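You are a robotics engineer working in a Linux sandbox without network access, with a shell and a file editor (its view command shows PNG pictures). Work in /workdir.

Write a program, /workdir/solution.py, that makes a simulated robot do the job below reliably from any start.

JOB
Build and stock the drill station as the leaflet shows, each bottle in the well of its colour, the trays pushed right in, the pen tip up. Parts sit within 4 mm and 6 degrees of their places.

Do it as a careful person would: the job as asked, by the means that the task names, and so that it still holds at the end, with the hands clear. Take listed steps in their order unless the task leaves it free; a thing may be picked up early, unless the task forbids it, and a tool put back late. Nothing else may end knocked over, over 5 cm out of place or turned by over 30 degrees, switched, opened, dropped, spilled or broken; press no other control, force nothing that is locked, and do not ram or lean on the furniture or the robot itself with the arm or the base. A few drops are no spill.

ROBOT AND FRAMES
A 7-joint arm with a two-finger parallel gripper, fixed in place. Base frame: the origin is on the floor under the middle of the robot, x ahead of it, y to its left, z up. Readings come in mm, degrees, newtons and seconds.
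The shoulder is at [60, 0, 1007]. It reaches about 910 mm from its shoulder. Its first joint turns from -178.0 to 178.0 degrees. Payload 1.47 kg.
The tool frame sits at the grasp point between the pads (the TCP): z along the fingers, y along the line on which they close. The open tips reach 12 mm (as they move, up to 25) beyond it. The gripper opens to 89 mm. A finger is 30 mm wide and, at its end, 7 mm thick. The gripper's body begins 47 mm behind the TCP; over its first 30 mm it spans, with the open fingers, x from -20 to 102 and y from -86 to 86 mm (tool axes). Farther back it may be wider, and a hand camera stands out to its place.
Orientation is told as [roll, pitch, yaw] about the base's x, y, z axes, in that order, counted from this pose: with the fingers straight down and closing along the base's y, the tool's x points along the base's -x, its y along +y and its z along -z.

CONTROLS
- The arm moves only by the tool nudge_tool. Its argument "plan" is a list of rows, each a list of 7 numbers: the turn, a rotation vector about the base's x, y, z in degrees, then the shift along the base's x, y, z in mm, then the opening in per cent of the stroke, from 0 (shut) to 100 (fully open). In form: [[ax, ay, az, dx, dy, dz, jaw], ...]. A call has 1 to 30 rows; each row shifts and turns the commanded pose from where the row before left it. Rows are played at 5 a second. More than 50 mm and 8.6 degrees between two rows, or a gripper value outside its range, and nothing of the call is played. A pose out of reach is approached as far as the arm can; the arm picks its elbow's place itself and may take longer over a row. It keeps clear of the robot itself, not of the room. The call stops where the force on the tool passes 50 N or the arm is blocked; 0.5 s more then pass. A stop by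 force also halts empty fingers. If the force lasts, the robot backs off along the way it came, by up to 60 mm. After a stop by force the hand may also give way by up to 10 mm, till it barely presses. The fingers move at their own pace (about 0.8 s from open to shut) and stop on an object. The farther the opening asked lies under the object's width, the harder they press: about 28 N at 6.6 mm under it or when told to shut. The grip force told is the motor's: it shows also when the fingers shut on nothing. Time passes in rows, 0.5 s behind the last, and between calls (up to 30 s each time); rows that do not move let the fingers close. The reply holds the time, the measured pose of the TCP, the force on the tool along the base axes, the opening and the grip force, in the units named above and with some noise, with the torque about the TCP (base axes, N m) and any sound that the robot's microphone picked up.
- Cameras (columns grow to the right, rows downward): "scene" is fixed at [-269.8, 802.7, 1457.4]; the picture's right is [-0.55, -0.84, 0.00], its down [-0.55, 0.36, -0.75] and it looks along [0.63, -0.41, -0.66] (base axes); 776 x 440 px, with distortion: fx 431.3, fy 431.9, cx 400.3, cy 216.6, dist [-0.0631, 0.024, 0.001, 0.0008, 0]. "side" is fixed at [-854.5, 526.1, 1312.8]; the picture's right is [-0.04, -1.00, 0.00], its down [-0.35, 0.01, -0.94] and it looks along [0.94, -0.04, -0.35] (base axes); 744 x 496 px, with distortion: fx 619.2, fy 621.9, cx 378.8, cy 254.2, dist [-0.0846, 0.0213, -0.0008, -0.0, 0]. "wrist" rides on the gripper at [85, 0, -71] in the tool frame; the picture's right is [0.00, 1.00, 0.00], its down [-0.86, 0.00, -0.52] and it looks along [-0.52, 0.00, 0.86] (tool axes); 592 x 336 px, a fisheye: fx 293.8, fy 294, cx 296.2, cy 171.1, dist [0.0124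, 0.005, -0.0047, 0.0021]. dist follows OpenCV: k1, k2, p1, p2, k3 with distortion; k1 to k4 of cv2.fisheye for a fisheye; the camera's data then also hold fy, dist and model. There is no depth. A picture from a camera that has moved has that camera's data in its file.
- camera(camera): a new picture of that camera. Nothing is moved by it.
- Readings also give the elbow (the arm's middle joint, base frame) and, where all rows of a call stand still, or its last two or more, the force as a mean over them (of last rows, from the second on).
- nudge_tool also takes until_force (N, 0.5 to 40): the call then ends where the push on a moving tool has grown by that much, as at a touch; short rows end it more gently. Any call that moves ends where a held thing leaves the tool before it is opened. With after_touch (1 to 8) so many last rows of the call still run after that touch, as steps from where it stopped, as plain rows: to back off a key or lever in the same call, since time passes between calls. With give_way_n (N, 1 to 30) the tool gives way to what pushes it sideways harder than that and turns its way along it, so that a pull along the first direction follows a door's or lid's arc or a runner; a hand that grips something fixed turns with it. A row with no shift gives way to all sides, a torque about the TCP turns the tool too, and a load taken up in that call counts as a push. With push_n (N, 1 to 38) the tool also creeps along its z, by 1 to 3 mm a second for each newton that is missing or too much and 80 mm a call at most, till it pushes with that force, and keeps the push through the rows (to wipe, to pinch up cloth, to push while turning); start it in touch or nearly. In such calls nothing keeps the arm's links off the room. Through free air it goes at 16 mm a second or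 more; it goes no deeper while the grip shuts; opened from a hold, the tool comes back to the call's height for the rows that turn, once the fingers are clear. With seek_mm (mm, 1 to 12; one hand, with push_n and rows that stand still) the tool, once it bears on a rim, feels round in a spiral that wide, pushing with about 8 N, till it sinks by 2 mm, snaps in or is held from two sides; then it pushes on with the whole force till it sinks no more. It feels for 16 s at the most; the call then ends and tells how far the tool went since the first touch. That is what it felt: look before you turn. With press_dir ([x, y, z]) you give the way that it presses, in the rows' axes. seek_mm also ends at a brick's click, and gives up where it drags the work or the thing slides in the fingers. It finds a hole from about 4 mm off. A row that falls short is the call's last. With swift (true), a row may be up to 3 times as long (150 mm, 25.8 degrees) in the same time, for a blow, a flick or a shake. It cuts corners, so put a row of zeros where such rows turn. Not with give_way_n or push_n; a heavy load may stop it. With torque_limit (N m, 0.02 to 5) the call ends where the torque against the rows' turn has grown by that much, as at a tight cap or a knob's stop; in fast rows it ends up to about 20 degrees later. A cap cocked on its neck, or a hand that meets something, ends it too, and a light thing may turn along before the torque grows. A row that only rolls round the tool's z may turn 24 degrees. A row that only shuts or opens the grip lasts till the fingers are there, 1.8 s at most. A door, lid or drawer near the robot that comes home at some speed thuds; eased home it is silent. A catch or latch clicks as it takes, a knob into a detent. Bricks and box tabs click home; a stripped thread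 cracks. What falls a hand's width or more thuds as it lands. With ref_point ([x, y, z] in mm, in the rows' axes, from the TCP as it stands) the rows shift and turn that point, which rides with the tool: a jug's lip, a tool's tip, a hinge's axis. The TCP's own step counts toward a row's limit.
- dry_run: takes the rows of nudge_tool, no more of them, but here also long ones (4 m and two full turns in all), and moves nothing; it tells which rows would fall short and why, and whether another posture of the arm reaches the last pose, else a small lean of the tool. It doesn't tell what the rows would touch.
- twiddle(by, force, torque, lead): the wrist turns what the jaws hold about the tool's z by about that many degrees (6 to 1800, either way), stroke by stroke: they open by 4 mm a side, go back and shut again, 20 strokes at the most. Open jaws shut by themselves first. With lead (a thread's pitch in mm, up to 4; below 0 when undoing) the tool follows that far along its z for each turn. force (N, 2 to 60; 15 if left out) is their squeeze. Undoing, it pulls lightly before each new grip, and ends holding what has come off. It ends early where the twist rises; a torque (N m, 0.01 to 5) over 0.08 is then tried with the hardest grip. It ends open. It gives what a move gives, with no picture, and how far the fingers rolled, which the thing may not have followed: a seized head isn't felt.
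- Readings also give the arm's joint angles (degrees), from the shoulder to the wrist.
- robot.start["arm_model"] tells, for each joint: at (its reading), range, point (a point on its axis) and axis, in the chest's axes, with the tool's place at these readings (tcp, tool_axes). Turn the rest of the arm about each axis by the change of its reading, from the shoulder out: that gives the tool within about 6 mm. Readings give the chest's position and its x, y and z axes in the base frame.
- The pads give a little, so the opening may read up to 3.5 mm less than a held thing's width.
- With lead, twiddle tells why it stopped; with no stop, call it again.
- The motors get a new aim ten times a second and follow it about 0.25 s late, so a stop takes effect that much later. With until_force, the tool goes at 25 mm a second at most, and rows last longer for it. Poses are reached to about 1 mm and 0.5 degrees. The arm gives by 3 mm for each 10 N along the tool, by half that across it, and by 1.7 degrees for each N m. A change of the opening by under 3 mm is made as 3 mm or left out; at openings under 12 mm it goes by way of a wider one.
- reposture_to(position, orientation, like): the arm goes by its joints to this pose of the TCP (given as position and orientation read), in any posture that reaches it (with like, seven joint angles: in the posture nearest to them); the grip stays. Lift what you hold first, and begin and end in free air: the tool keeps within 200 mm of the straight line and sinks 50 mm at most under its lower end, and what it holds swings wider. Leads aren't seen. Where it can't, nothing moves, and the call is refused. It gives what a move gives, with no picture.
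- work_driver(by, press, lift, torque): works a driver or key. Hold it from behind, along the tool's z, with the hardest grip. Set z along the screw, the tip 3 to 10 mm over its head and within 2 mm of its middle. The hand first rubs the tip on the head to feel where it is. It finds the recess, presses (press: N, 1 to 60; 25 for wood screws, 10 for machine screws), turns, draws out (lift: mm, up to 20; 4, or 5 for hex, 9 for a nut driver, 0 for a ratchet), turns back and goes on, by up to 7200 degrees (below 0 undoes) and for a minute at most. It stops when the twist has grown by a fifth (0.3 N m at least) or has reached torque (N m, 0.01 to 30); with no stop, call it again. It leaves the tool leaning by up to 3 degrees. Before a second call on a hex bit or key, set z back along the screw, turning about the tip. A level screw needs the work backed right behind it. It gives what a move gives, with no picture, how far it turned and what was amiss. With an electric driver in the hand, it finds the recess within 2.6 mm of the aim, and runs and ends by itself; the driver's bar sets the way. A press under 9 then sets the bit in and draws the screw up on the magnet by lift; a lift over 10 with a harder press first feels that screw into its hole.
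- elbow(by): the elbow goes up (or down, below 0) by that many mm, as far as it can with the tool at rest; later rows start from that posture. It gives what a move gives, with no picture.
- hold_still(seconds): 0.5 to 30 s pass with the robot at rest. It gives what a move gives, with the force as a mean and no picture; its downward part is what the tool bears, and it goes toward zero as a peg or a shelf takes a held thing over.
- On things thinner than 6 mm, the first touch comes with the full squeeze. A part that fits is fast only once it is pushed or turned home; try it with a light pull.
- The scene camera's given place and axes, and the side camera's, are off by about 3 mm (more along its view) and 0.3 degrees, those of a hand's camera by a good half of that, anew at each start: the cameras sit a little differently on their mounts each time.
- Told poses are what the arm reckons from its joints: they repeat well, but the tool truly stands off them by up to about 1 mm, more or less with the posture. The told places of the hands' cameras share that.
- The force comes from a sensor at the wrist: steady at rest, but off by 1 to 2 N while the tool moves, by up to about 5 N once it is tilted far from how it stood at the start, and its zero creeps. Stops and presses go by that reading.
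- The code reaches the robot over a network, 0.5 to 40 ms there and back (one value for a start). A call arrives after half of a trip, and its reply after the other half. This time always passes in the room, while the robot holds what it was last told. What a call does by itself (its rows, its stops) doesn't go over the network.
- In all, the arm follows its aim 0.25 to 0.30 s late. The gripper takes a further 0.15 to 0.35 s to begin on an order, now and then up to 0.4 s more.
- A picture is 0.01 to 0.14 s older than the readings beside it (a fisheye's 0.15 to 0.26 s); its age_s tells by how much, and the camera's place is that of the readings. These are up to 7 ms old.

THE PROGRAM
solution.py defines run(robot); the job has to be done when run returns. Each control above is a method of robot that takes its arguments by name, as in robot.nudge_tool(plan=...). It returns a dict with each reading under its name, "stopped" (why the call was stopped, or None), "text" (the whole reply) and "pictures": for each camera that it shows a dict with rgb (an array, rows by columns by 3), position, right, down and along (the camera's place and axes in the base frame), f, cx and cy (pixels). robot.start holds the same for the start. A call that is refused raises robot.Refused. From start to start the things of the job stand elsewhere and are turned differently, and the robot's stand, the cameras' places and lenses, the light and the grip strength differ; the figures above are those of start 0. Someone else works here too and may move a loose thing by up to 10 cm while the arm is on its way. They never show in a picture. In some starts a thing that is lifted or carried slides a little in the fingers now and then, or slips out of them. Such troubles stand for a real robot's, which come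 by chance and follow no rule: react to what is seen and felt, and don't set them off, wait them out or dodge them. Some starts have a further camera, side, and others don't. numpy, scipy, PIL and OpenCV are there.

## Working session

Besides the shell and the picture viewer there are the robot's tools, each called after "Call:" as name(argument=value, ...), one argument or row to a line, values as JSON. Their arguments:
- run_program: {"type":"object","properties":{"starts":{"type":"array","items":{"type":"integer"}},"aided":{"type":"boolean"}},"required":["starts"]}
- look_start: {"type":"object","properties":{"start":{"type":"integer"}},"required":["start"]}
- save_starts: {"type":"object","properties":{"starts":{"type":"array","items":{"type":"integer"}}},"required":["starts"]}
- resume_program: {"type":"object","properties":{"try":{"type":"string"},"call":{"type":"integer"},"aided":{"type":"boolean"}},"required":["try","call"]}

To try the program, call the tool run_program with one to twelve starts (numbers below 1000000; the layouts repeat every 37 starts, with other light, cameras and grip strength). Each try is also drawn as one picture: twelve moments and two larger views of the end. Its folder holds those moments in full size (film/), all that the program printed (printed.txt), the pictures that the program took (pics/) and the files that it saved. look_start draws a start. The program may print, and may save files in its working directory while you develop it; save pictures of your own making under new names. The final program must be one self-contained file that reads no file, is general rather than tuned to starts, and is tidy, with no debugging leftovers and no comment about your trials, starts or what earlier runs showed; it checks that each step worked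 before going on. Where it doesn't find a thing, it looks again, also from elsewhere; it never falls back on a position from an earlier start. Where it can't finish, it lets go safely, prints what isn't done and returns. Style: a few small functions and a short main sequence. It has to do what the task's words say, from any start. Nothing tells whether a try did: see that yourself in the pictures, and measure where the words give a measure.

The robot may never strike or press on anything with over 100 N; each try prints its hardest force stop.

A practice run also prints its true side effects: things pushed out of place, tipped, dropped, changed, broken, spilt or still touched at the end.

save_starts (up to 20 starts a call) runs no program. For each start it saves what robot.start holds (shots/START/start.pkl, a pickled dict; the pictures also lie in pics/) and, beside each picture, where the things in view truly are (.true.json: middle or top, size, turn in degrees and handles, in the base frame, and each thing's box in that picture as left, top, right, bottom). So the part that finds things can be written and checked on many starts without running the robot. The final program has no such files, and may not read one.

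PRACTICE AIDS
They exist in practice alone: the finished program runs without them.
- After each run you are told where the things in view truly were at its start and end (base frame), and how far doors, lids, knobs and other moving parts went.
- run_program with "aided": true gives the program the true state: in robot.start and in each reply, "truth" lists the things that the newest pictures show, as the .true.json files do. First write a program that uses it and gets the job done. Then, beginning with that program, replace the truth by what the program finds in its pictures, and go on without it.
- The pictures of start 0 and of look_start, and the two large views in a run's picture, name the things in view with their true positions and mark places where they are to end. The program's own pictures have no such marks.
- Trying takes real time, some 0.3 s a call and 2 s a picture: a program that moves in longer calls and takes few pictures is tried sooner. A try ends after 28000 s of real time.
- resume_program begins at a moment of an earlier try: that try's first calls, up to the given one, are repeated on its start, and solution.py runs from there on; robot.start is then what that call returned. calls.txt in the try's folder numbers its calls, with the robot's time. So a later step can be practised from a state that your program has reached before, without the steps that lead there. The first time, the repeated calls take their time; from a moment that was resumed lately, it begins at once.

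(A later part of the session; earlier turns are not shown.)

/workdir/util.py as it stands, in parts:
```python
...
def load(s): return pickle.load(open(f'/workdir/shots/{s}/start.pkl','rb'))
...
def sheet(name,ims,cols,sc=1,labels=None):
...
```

```bash
cd /workdir && ls && cat util.py xlib.py
```

```text
all_truth.txt
cal0.npy
m1.py
m2.py
m3.py
meas.py
pics
runs
shots
solution.py
start0
util.py
v
xlib.py
import pickle, json, numpy as np, cv2
def load(s): return pickle.load(open(f'/workdir/shots/{s}/start.pkl','rb'))
def truth(s):
    import glob
    T={}
    for f in sorted(glob.glob(f'/workdir/shots/{s}/pics/*.true.json')):
        seen={}
        for t in json.load(open(f))['things']:
            T[(t['name'],tuple(t['centre']))]=t
    return list(T.values())
def save(name,rgb,scale=1):
    if scale!=1: rgb=cv2.resize(rgb,None,fx=scale,fy=scale,interpolation=cv2.INTER_CUBIC)
    cv2.imwrite('/workdir/v/'+name+'.png',rgb[...,::-1])
def project(c,P):
    P=np.asarray(P,float); d=P-c['position']
    x,y,z=d@c['right'],d@c['down'],d@c['along']
    k=c['dist']
    if c['model']=='fisheye':
        r=np.hypot(x,y)+1e-9; t=np.arctan2(r,z); t2=t*t
        s=t*(1+t2*(k[0]+t2*(k[1]+t2*(k[2]+t2*k[3]))))/r
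        u,v=x*s,y*s
    else:
        x,y=x/z,y/z; r2=x*x+y*y; g=1+r2*(k[0]+r2*(k[1]+r2*k[4]))
        u=x*g+2*k[2]*x*y+k[3]*(r2+2*x*x); v=y*g+k[2]*(r2+2*y*y)+2*k[3]*x*y
    return np.stack([c['f']*u+c['cx'],c['fy']*v+c['cy']],-1)
def rays(c,uv):
    uv=np.asarray(uv,float).reshape(-1,1,2)
    K=np.array([[c['f'],0,c['cx']],[0,c['fy'],c['cy']],[0,0,1]])
    if c['model']=='fisheye':
        x=(uv[:,0,0]-c['cx'])/c['f']; y=(uv[:,0,1]-c['cy'])/c['fy']; rd=np.hypot(x,y)+1e-12; t=rd.copy(); k=c['dist']
        for _ in range(8):
            t2=t*t; t=rd/(1+t2*(k[0]+t2*(k[1]+t2*(k[2]+t2*k[3]))))
        d=np.c_[x/rd*np.sin(t),y/rd*np.sin(t),np.cos(t)]
    else:
        n=cv2.undistortPoints(uv,K,np.array(c['dist'],float))[:,0]; d=np.c_[n,np.ones(len(n))]
    d=d@np.array([c['right'],c['down'],c['along']]); return d/np.linalg.norm(d,axis=1)[:,None]
def tri(obs):
    A=np.zeros((3,3));b=np.zeros(3)
    for c,uv in obs:
        d=rays(c,uv)[0]; M=np.eye(3)-np.outer(d,d); A+=M; b+=M@c['position']
    return np.linalg.solve(A,b)
def onplane(c,uv,z):
    d=rays(c,uv); return c['position']+d*((z-c['position'][2])/d[:,2])[:,None]
def rz(a):
    a=np.radians(a); return np.array([[np.cos(a),-np.sin(a),0],[np.sin(a),np.cos(a),0],[0,0,1]])
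def rect(c,O,ex,ey,xr,yr,s=4,grid=10):
    """orthophoto on a plane; x right, y up"""
    xs=np.arange(xr[0],xr[1],1/s); ys=np.arange(yr[1],yr[0],-1/s)
    X,Y=np.meshgrid(xs,ys); P=np.array(O,float)+X[...,None]*np.array(ex,float)+Y[...,None]*np.array(ey,float)
    uv=project(c,P).astype(np.float32)
    im=cv2.remap(np.ascontiguousarray(c['rgb']),uv[...,0],uv[...,1],cv2.INTER_CUBIC)
    if grid:
        for x in range(int(np.ceil(xr[0]/grid))*grid,int(xr[1]),grid):
            i=int(round((x-xr[0])*s))
            for y in range(int(np.ceil(yr[0]/grid))*grid,int(yr[1]),grid):
                j=int(round((yr[1]-y)*s)); cv2.circle(im,(i,j),1,(0,255,255),-1)
            if x%(2*grid)==0: cv2.putText(im,str(x),(i-10,12),0,.4,(0,255,255),1)
        for y in range(int(np.ceil(yr[0]/grid))*grid,int(yr[1]),grid):
            if y%(2*grid)==0: cv2.putText(im,str(y),(0,int((yr[1]-y)*s)+4),0,.4,(0,255,255),1)
    return im
def sheet(name,ims,cols,sc=1,labels=None):
    h=max(i.shape[0] for i in ims); w=max(i.shape[1] for i in ims); L=[]
    for k,i in enumerate(ims):
        l=np.zeros((h,w,3),np.uint8); l[:i.shape[0],:i.shape[1]]=i
        if labels is not None: cv2.putText(l,str(labels[k]),(6,18),0,.55,(255,255,0),1,cv2.LINE_AA)
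        L.append(l)
    while len(L)%cols: L.append(L[0]*0)
    save(name,np.vstack([np.hstack(L[i:i+cols]) for i in range(0,len(L),cols)]),sc)
import numpy as np, cv2, pickle, os, time
from scipy.spatial.transform import Rotation as Rot
R0=np.diag([-1.,1,-1])
def rz(a): return Rot.from_euler('z',a,degrees=True).as_matrix()
def ry(a): return Rot.from_euler('y',a,degrees=True).as_matrix()
def rx(a): return Rot.from_euler('x',a,degrees=True).as_matrix()
CAM=np.array([85.,0,-71]); ALONG=np.array([-.52,0,.854])
class Arm:
    def __init__(s,robot):
        s.r=robot; s.take(robot.start); s.jaw=100; s.shots=[]
    def take(s,r):
        s.last=r; s.p=np.array(r['position'],float); s.R=Rot.from_euler('xyz',r['orientation'],degrees=True).as_matrix()@R0
    def go(s,p,R=None,jaw=None,step=45,**kw):
        R=s.R if R is None else R; s.jaw=s.jaw if jaw is None else jaw
        p=np.array(p,float)
        dp=p-s.p; dr=Rot.from_matrix(R@s.R.T).as_rotvec(degrees=True)
        n=int(max(1,np.ceil(np.linalg.norm(dp)/step),np.ceil(np.linalg.norm(dr)/8)))
        rows=[[*map(float,dr/n),*map(float,dp/n),float(s.jaw)]]*n
        for i in range(0,n,30):
            s.take(s.r.nudge_tool(plan=rows[i:i+30],**kw))
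        l=s.last
        print('go',p.round(1),'err',(s.p-p).round(1),Rot.from_matrix(s.R@R.T).as_rotvec(degrees=True).round(1),'t',l['time_s'],'F',l['force'],'w',l['gripper_width'],l['grasp_force'],'J',l['joint angles'],l['stopped'],list(l.get('pictures',{})))
    def shot(s,name,cam='wrist'):
        r=s.r.camera(camera=cam); c=r['pictures'][cam]
        s.shots.append((name,c,{k:v for k,v in r.items() if k!='pictures'}))
        return c
    def dump(s): pickle.dump(s.shots,open('shots.pkl','wb'))
def rotm(ax,ang):
    K=np.array([[0,-ax[2],ax[1]],[ax[2],0,-ax[0]],[-ax[1],ax[0],0]]); return np.eye(3)+np.sin(ang)*K+(1-np.cos(ang))*K@K
class Kin:
    def __init__(s,st):
        m=st['arm_model']; s.at=np.array(m['at']); s.lim=np.array(m['range']); c=np.array(st['chest position'])
        s.pt=np.array(m['point'])+c; s.ax=np.array(m['axis']); s.ax/=np.linalg.norm(s.ax,axis=1)[:,None]
        s.tcp=np.array(m['tcp'])+c; s.Rt=np.array(m['tool_axes']).T
    def fk(s,q):
        R=np.eye(3); t=np.zeros(3); P=[];A=[]
        for pt,ax,a in zip(s.pt,s.ax,np.radians(q-s.at)):
            P.append(R@pt+t);A.append(R@ax); M=rotm(ax,a); t=t+R@(pt-M@pt); R=R@M
        return R@s.tcp+t,R@s.Rt,np.array(P),np.array(A)
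    def ik(s,p,R,q0):
        q=np.array(q0,float)
        for i in range(60):
            pp,RR,P,A=s.fk(q)
            e=np.r_[(p-pp)/300,Rot.from_matrix(R@RR.T).as_rotvec()]
            if np.abs(e).max()<1e-3: return q
            J=np.vstack([np.cross(A,pp-P).T/300,A.T])
            dq=J.T@np.linalg.solve(J@J.T+.003*np.eye(6),e)
            q=np.clip(q+np.degrees(dq)*min(1,.4/np.abs(dq).max()),s.lim[:,0]+3,s.lim[:,1]-3)
        return None
    def natural(s,p,R):
        az=np.degrees(np.arctan2(p[1],p[0]-60)); yaw=np.degrees(np.arctan2(-R[1,0],-R[0,0]))
        return s.ik(p,R,[az,20,0,90,0,70,np.clip((az-yaw)%360-180,-165,165)])
def euler(R): return [float(x) for x in Rot.from_matrix(R@R0).as_euler('xyz',degrees=True)]
def repo(a,p,R,q):
    try:
        t0=a.last['time_s']
        a.take(a.r.reposture_to(position=[float(x) for x in p],orientation=euler(R),like=[float(x) for x in q]))
        l=a.last
        print('repo',p.round(1),'err',(a.p-p).round(1),Rot.from_matrix(a.R@R.T).as_rotvec(degrees=True).round(1),'dt',round(l['time_s']-t0,1),'want',np.round(q),'J',l['joint angles'],l['stopped'])
        return True
    except a.r.Refused as e:
        print('refused',p.round(),np.round(q),e); return False
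```

```bash
cd /workdir && cat meas.py m1.py solution.py; head -c 3500 all_truth.txt
```

```text
from util import *
from scipy.spatial.transform import Rotation as Rot
R0=np.diag([-1.,1,-1])
def rv(v): return Rot.from_rotvec(v,degrees=True).as_matrix()
def seg(a,b,step=3):
    a=np.array(a,float);b=np.array(b,float); return a,b
def line(a,b,n):
    a=np.array(a,float);b=np.array(b,float); t=((np.arange(n)+1)/(n+1))[:,None]
    return np.hstack([a+t*(b-a),np.tile((b-a)/np.linalg.norm(b-a),(n,1))])
def loop(pts,z,n):
    return np.vstack([line([*pts[i],z],[*pts[(i+1)%len(pts)],z],n) for i in range(len(pts))])
def rectl(cx,cy,w,h,z,n=12): return loop([(cx-w/2,cy-h/2),(cx+w/2,cy-h/2),(cx+w/2,cy+h/2),(cx-w/2,cy+h/2)],z,n)
def circ(cx,cy,r,z,n=32):
    a=np.arange(n)*2*np.pi/n; return np.c_[cx+r*np.cos(a),cy+r*np.sin(a),np.full(n,z),-np.sin(a),np.cos(a),0*a]
def place(E,R,p): return np.hstack([E[:,:3]@R.T+p,E[:,3:]@R.T])
def fixcam(c,d):
    A=np.array([c['right'],c['down'],c['along']]); c=dict(c)
    c['position']=c['position']+d[:3]@A; A2=rv(d[3:]).T@A
    c['right'],c['down'],c['along']=A2; return c
def prep(c): return cv2.GaussianBlur(c['rgb'].astype(np.float32),(0,0),.7)
def find(c,img,E,reach,thr=4):
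    uv=project(c,E[:,:3]); t=project(c,E[:,:3]+.1*E[:,3:])-uv; t/=np.linalg.norm(t,axis=1)[:,None]+1e-12
    n=np.c_[-t[:,1],t[:,0]]; s=np.arange(-reach-.5,reach+.6,.5)
    P=(uv[:,None]+s[None,:,None]*n[:,None]).astype(np.float32)
    pr=cv2.remap(img,P[...,0],P[...,1],cv2.INTER_CUBIC)
    g=np.linalg.norm(pr[:,2:]-pr[:,:-2],axis=2); k=np.argmax(g,1); ok=(k>0)&(k<g.shape[1]-1); k=np.clip(k,1,g.shape[1]-2); i=np.arange(len(k))
    a,b,cc=g[i,k-1],g[i,k],g[i,k+1]; off=s[k+1]+.25*np.clip((a-cc)/(a-2*b+cc-1e-6),-1,1)
    h,w=img.shape[:2]; ok&=(b>thr)&(uv[:,0]>5)&(uv[:,0]<w-5)&(uv[:,1]>5)&(uv[:,1]<h-5)
    return uv+off[:,None]*n,n,ok*1.
def fit(cams,model,x0,sig,reaches=(6,4,3,2,2,2),camf=None,mask=None):
    x=np.array(x0,float); x0=x.copy(); imgs=[prep(c) for c in cams]; sig=np.array(sig,float)
    cf=camf or (lambda c,x,i:c)
    for reach in reaches:
        F=[]
        for i,(c,im) in enumerate(zip(cams,imgs)):
            E=model(x,i); f=list(find(cf(c,x,i),im,E,reach))
            if mask: f[2]=f[2]*mask(i,cf(c,x,i),E)
            F.append(f)
        res=lambda x: np.concatenate([((project(cf(c,x,i),model(x,i)[:,:3])-f[0])*f[1]).sum(1) for i,(c,f) in enumerate(zip(cams,F))])
        w0=np.concatenate([f[2] for f in F]); r0=res(x); J=np.array([(res(x+1e-2*e)-r0)/1e-2 for e in np.eye(len(x))]).T; dx=0*x
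        for it in range(8):
            r=r0+J@dx; w=w0/(1+(r/(reach*.2))**2)
            dx=-np.linalg.solve(J.T@(w[:,None]*J)+np.diag(1/sig**2),J.T@(w*r0)+(x-x0)/sig**2)
        x+=dx
    r=res(x); return x,np.median(np.abs(r[w0>0])),((np.abs(r)<1)*w0).mean()
def draw(c,E,sc=3,box=True):
    im=cv2.resize(c['rgb'],None,fx=sc,fy=sc,interpolation=cv2.INTER_CUBIC); uv=(project(c,E[:,:3])+.5)*sc-.5
    for u,v in uv: cv2.circle(im,(int(round(u)),int(round(v))),1,(0,255,255),-1)
    if box:
        a=np.maximum(uv.min(0)-25,0).astype(int); b=(uv.max(0)+25).astype(int); im=im[a[1]:b[1],a[0]:b[0]]
    return im
from meas import *
S=pickle.load(open('runs/004_start0/shots.pkl','rb')); C=[s[1] for s in S[:7]]+[s[1] for s in pickle.load(open('runs/005_start0/shots.pkl','rb'))[7:10]]
names='x y z yaw c0 c1 c2 r0 r1 r2 wx1 wx2 wy1 wy2 ro ri sx sy sw sl by bw bl px py pr'.split()
x0=[447,462,762,-40,0,0,0,0,0,0,76,121,2,-43,19,14,33,-9,8,70,44,40,6,98,44,4.5]
def geo(x):
    wx1,wx2,wy1,wy2,ro,ri,sx,sy,sw,sl,by,bw,bl,px,py,pr=x[10:]
    E=[circ(s*a,b,r,0) for s in(-1,1) for a in (wx1,wx2) for b in (wy1,wy2) for r in (ro,ri)]
    E+=[rectl(s*sx,sy,sw,sl,0) for s in (-1,1)]+[rectl(0,by,bw,bl,0),circ(px,py,pr,0),rectl(0,0,286,130,0,40)]
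    return np.vstack(E)
model=lambda x,i: place(geo(x),rz(x[3]),x[:3])
x,m,f=fit(C,model,x0,[10]*4+[1.7*3]*3+[.17]*3+[10]*16,camf=lambda c,x,i:fixcam(c,x[4:10]))
print(dict(zip(names,x.round(2).tolist())),m,f)
G=geo(x)
for c in C:
    y,m,f=fit([fixcam(c,x[4:10])],lambda y,i:place(G,rv(y[3:])@rz(x[3]),x[:3]+y[:3]),[0]*6,[10]*6,(2,2,2)); print(y.round(2),round(m,2),round(f,2))
np.save('cal0.npy',x[4:10])
import numpy as np, cv2, pickle, os, time
from scipy.spatial.transform import Rotation as Rot
R0=np.diag([-1.,1,-1])
def rz(a): return Rot.from_euler('z',a,degrees=True).as_matrix()
def ry(a): return Rot.from_euler('y',a,degrees=True).as_matrix()
def rx(a): return Rot.from_euler('x',a,degrees=True).as_matrix()
CAM=np.array([85.,0,-71]); ALONG=np.array([-.52,0,.854])
class Arm:
    def __init__(s,robot):
        s.r=robot; s.take(robot.start); s.jaw=100; s.shots=[]
    def take(s,r):
        s.last=r; s.p=np.array(r['position'],float); s.R=Rot.from_euler('xyz',r['orientation'],degrees=True).as_matrix()@R0
    def go(s,p,R=None,jaw=None,step=45,**kw):
        R=s.R if R is None else R; s.jaw=s.jaw if jaw is None else jaw
        p=np.array(p,float)
        dp=p-s.p; dr=Rot.from_matrix(R@s.R.T).as_rotvec(degrees=True)
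        n=int(max(1,np.ceil(np.linalg.norm(dp)/step),np.ceil(np.linalg.norm(dr)/8)))
        rows=[[*map(float,dr/n),*map(float,dp/n),float(s.jaw)]]*n
        for i in range(0,n,30):
            s.take(s.r.nudge_tool(plan=rows[i:i+30],**kw))
        l=s.last
        print('go',p.round(1),'err',(s.p-p).round(1),Rot.from_matrix(s.R@R.T).as_rotvec(degrees=True).round(1),'t',l['time_s'],'F',l['force'],'w',l['gripper_width'],l['grasp_force'],'J',l['joint angles'],l['stopped'],list(l.get('pictures',{})))
    def shot(s,name,cam='wrist'):
        r=s.r.camera(camera=cam); c=r['pictures'][cam]
        s.shots.append((name,c,{k:v for k,v in r.items() if k!='pictures'}))
        return c
    def dump(s): pickle.dump(s.shots,open('shots.pkl','wb'))
def rotm(ax,ang):
    K=np.array([[0,-ax[2],ax[1]],[ax[2],0,-ax[0]],[-ax[1],ax[0],0]]); return np.eye(3)+np.sin(ang)*K+(1-np.cos(ang))*K@K
class Kin:
    def __init__(s,st):
        m=st['arm_model']; s.at=np.array(m['at']); s.lim=np.array(m['range']); c=np.array(st['chest position'])
        s.pt=np.array(m['point'])+c; s.ax=np.array(m['axis']); s.ax/=np.linalg.norm(s.ax,axis=1)[:,None]
        s.tcp=np.array(m['tcp'])+c; s.Rt=np.array(m['tool_axes']).T
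    def fk(s,q):
        R=np.eye(3); t=np.zeros(3); P=[];A=[]
        for pt,ax,a in zip(s.pt,s.ax,np.radians(q-s.at)):
            P.append(R@pt+t);A.append(R@ax); M=rotm(ax,a); t=t+R@(pt-M@pt); R=R@M
        return R@s.tcp+t,R@s.Rt,np.array(P),np.array(A)
    def ik(s,p,R,q0):
        q=np.array(q0,float)
        for i in range(60):
            pp,RR,P,A=s.fk(q)
            e=np.r_[(p-pp)/300,Rot.from_matrix(R@RR.T).as_rotvec()]
            if np.abs(e).max()<1e-3: return q
            J=np.vstack([np.cross(A,pp-P).T/300,A.T])
            dq=J.T@np.linalg.solve(J@J.T+.003*np.eye(6),e)
            q=np.clip(q+np.degrees(dq)*min(1,.4/np.abs(dq).max()),s.lim[:,0]+3,s.lim[:,1]-3)
        return None
    def natural(s,p,R):
        az=np.degrees(np.arctan2(p[1],p[0]-60)); yaw=np.degrees(np.arctan2(-R[1,0],-R[0,0]))
        return s.ik(p,R,[az,20,0,90,0,70,np.clip((az-yaw)%360-180,-165,165)])
def euler(R): return [float(x) for x in Rot.from_matrix(R@R0).as_euler('xyz',degrees=True)]
def repo(a,p,R,q):
    try:
        t0=a.last['time_s']
        a.take(a.r.reposture_to(position=[float(x) for x in p],orientation=euler(R),like=[float(x) for x in q]))
        l=a.last
        print('repo',p.round(1),'err',(a.p-p).round(1),Rot.from_matrix(a.R@R.T).as_rotvec(degrees=True).round(1),'dt',round(l['time_s']-t0,1),'want',np.round(q),'J',l['joint angles'],l['stopped'])
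        return True
    except a.r.Refused as e:
        print('refused',p.round(),np.round(q),e); return False
def run(robot):
    a=Arm(robot); K=Kin(robot.start)
    b=[t for t in robot.start['truth'] if t['name']=='station base'][0]
    B=rz(b['yaw']); O=np.array(b['centre'][:2]+[0])
    L=lambda x,y,z: O+B@np.array([x,y,z])
    def view(name,pt,d,yaw,lean):
        az=np.degrees(np.arctan2(pt[1],pt[0]-60))
        for ln in range(lean,50,5):
            R=rz(az)@ry(-ln)@rz(180+yaw)@R0
            p=pt-d*(R@(ALONG+np.array([.12,0,.07])))-R@CAM
            q=K.natural(p,R)
            if q is not None: break
        else: print('no ik',name); return
        if repo(a,p,R,q): time.sleep(.6); a.shot(name)
    view('base',L(0,0,762),330,0,20)
    view('base',L(0,0,762),280,90,0)
    view('base',L(0,0,762),280,-90,0)
    view('left',L(-310,-50,750),380,0,20)
    view('left',L(-400,-50,750),300,50,10)
    view('base',L(0,0,762),300,0,0)
    view('right',L(350,-60,750),380,0,20)
    view('right',L(400,-100,750),320,-60,10)
    view('rack',L(240,50,820),250,0,15)
    view('rack',L(360,50,820),230,0,15)
    a.dump()
0
    station base [447.0, 462.0, 751.0] [286.0, 130.0, 22.0] -40.0 0 [740.0, 762.0] 
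    railed tower side [642.0, 334.0, 806.0] [14.0, 96.0, 115.0] -45.0 0 [749.0, 864.0] 
    railed tower side [684.0, 291.0, 806.0] [14.0, 96.0, 115.0] -45.0 0 [749.0, 864.0] 
    tower back [732.0, 244.0, 801.0] [56.0, 6.0, 105.0] -45.0 0 [749.0, 854.0] 
    tower roof [503.0, 152.0, 756.0] [94.0, 100.0, 20.0] -132.0 0 [746.0, 766.0] 
    blue tower tray [301.0, 622.0, 752.0] [56.0, 120.0, 12.0] -51.0 0 [746.0, 758.0] 
    pink tower tray [125.0, 593.0, 752.0] [56.0, 120.0, 12.0] -51.0 0 [746.0, 758.0] 
    yellow tower tray [308.0, 731.0, 752.0] [56.0, 120.0, 12.0] -50.0 0 [746.0, 758.0] 
    teal tower tray [180.0, 524.0, 752.0] [56.0, 120.0, 12.0] -51.0 0 [746.0, 758.0] 
    red drill bottle [92.0, 666.0, 771.0] [29.0, 29.0, 51.0] 132.0 0 [746.0, 797.0] 
    orange drill bottle [652.0, 91.0, 771.0] [29.0, 29.0, 51.0] -45.0 0 [746.0, 797.0] 
    yellow drill bottle [213.0, 766.0, 771.0] [29.0, 29.0, 51.0] -51.0 0 [746.0, 797.0] 
    green drill bottle [608.0, 134.0, 771.0] [29.0, 29.0, 51.0] -45.0 0 [746.0, 797.0] 
    teal drill bottle [49.0, 635.0, 771.0] [29.0, 29.0, 51.0] -51.0 0 [746.0, 797.0] 
    blue drill bottle [783.0, 134.0, 754.0] [29.0, 29.0, 51.0] 52.0 89 [736.0, 772.0] 
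    purple drill bottle [654.0, 180.0, 771.0] [29.0, 29.0, 51.0] -45.0 0 [746.0, 797.0] 
1
    station base [505.0, -13.0, 751.0] [286.0, 130.0, 22.0] -91.0 0 [740.0, 762.0] 
    railed tower side [590.0, -218.0, 806.0] [14.0, 96.0, 115.0] -90.0 0 [749.0, 864.0] 
    railed tower side [590.0, -278.0, 806.0] [14.0, 96.0, 115.0] -90.0 0 [749.0, 864.0] 
    tower back [590.0, -345.0, 801.0] [56.0, 6.0, 105.0] -90.0 0 [749.0, 854.0] 
    tower roof [455.0, -243.0, 756.0] [94.0, 100.0, 20.0] -90.0 0 [746.0, 766.0] 
    blue tower tray [602.0, 204.0, 752.0] [56.0, 120.0, 12.0] -91.0 0 [746.0, 758.0] 
    pink tower tray [449.0, 295.0, 752.0] [56.0, 120.0, 12.0] -91.0 0 [746.0, 758.0] 
    yellow tower tray [604.0, 292.0, 752.0] [56.0, 120.0, 12.0] -91.0 0 [746.0, 758.0] 
    teal tower tray [447.0, 207.0, 752.0] [56.0, 120.0, 12.0] -91.0 0 [746.0, 758.0] 
    red drill bottle [501.0, 408.0, 771.0] [29.0, 29.0, 51.0] 168.0 0 [746.0, 797.0] 
    orange drill bottle [417.0, -352.0, 771.0] [29.0, 29.0, 51.0] 81.0 0 [746.0, 797.0] 
    yellow drill bottle [642.0, 410.0, 771.0] [29.0, 29.0, 51.0] 26.0 0 [746.0, 797.0] 
    green drill bottle [375.0, -304.0, 771.0] [29.0, 29.0, 51.0] 87.0 0 [746.0, 797.0] 
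    teal drill bottle [422.0, 404.0, 771.0] [29.0, 29.0, 51.0] 138.0 0 [746.0, 797.0] 
    blue drill bottle [496.0, -455.0, 754.0] [29.0, 29.0, 51.0] -173.0 89 [736.0, 772.0] 
    purple drill bottle [515.0, -330.0, 771.0] [29.0, 29.0, 51.0] -70.0 0 [746.0, 797.0] 
2
    station base [495.0, -55.0, 751.0] [286.0, 130.0, 22.0] -90.0 0 [740.0, 762.0] 
    railed tower side [536.0, -258.0, 806.0] [14.0, 96.0, 115.0] -88.0 0 [749.0, 864.0] 
    railed tower side [539.0, -318.0, 806.0] [14.0, 96.0, 115.0] -88.0 0 [749.0, 864.0] 
    tower back [542.0, -385.0, 801.0] [56.0, 6.0, 105.0] -88.0 0 [749.0, 854.0] 
    tower roof [402.0, -289.0, 756.0] [94.0, 100.0, 20.0] -88.0 0 [746.0, 766.0] 
    blue tower tray [561.0, 164.0, 752.0] [56.0, 120.0, 12.0] 108.0 0 [746.0, 758.0] 
    pink tower tray [362.0, 245.0, 752.0] [56.0, 120.0, 12.0] -85.0 0 [746.0, 758.0] 
    yellow tower tray [517.0, 257.0, 752.0] [56.0, 120.0, 12.0] -85.0 0 [746.0, 758.0] 
    teal tower tray [305.0, 109.0, 751.0
```

View /workdir/start0/pics/000_scene.png

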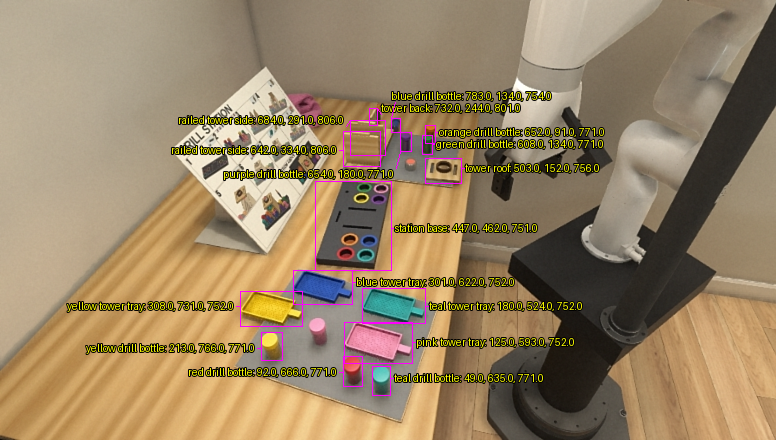

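```bash
cd /workdir && python -c "
from util import *
for s in (1,2,12):
    S=pickle.load(open(f'runs/006_start{s}/shots.pkl','rb'))
    sheet(f's6_{s}',[x[1]['rgb'] for x in S[:9]],3,1,[x[0] for x in S])
print(S[0][1].keys()); print(S[0][2].keys())
st=load(1); print(st.keys()); print(st['arm_model'])
"
```

```text
dict_keys(['position', 'right', 'down', 'along', 'f', 'cx', 'cy', 'fy', 'dist', 'model', 'age_s', 'rgb'])
dict_keys(['stopped', 'text', 'taken', 'truth'])
dict_keys(['stopped', 'text', 'time_s', 'position', 'orientation', 'force', 'wrist_torque', 'gripper_width', 'grasp_force', 'joint angles', 'elbow', 'chest position', 'chest axes', 'pictures', 'arm_model'])
{'at': [43.13, -12.85, -1.82, 111.89, -0.39, 80.92, -138.6], 'range': [[-175.0, 175.0], [-116.0, 118.0], [-175.0, 175.0], [-3.0, 181.0], [-175.0, 175.0], [-95.0, 178.0], [-175.0, 175.0]], 'point': [[60.0, 0.0, 0.0], [60.0, 0.0, 0.0], [12.4, -44.6, 285.7], [50.9, -10.8, 297.3], [314.1, 220.6, 320.0], [314.1, 220.6, 320.0], [371.1, 270.9, 223.1]], 'axis': [[0.0, 0.0, 1.0], [-0.6836, 0.7299, 0.0], [-0.1623, -0.1521, 0.9749], [-0.6607, 0.7507, 0.0071], [0.7406, 0.6533, -0.1571], [-0.6615, 0.75, 0.0003], [0.0004, 0.0007, -1.0]], 'slides': [False, False, False, False, False, False, False], 'tcp': [371.2, 271.0, 73.3], 'tool_axes': [[-1.0, -0.0003, -0.0004], [-0.0003, 1.0, 0.0007], [0.0004, 0.0007, -1.0]]}
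```

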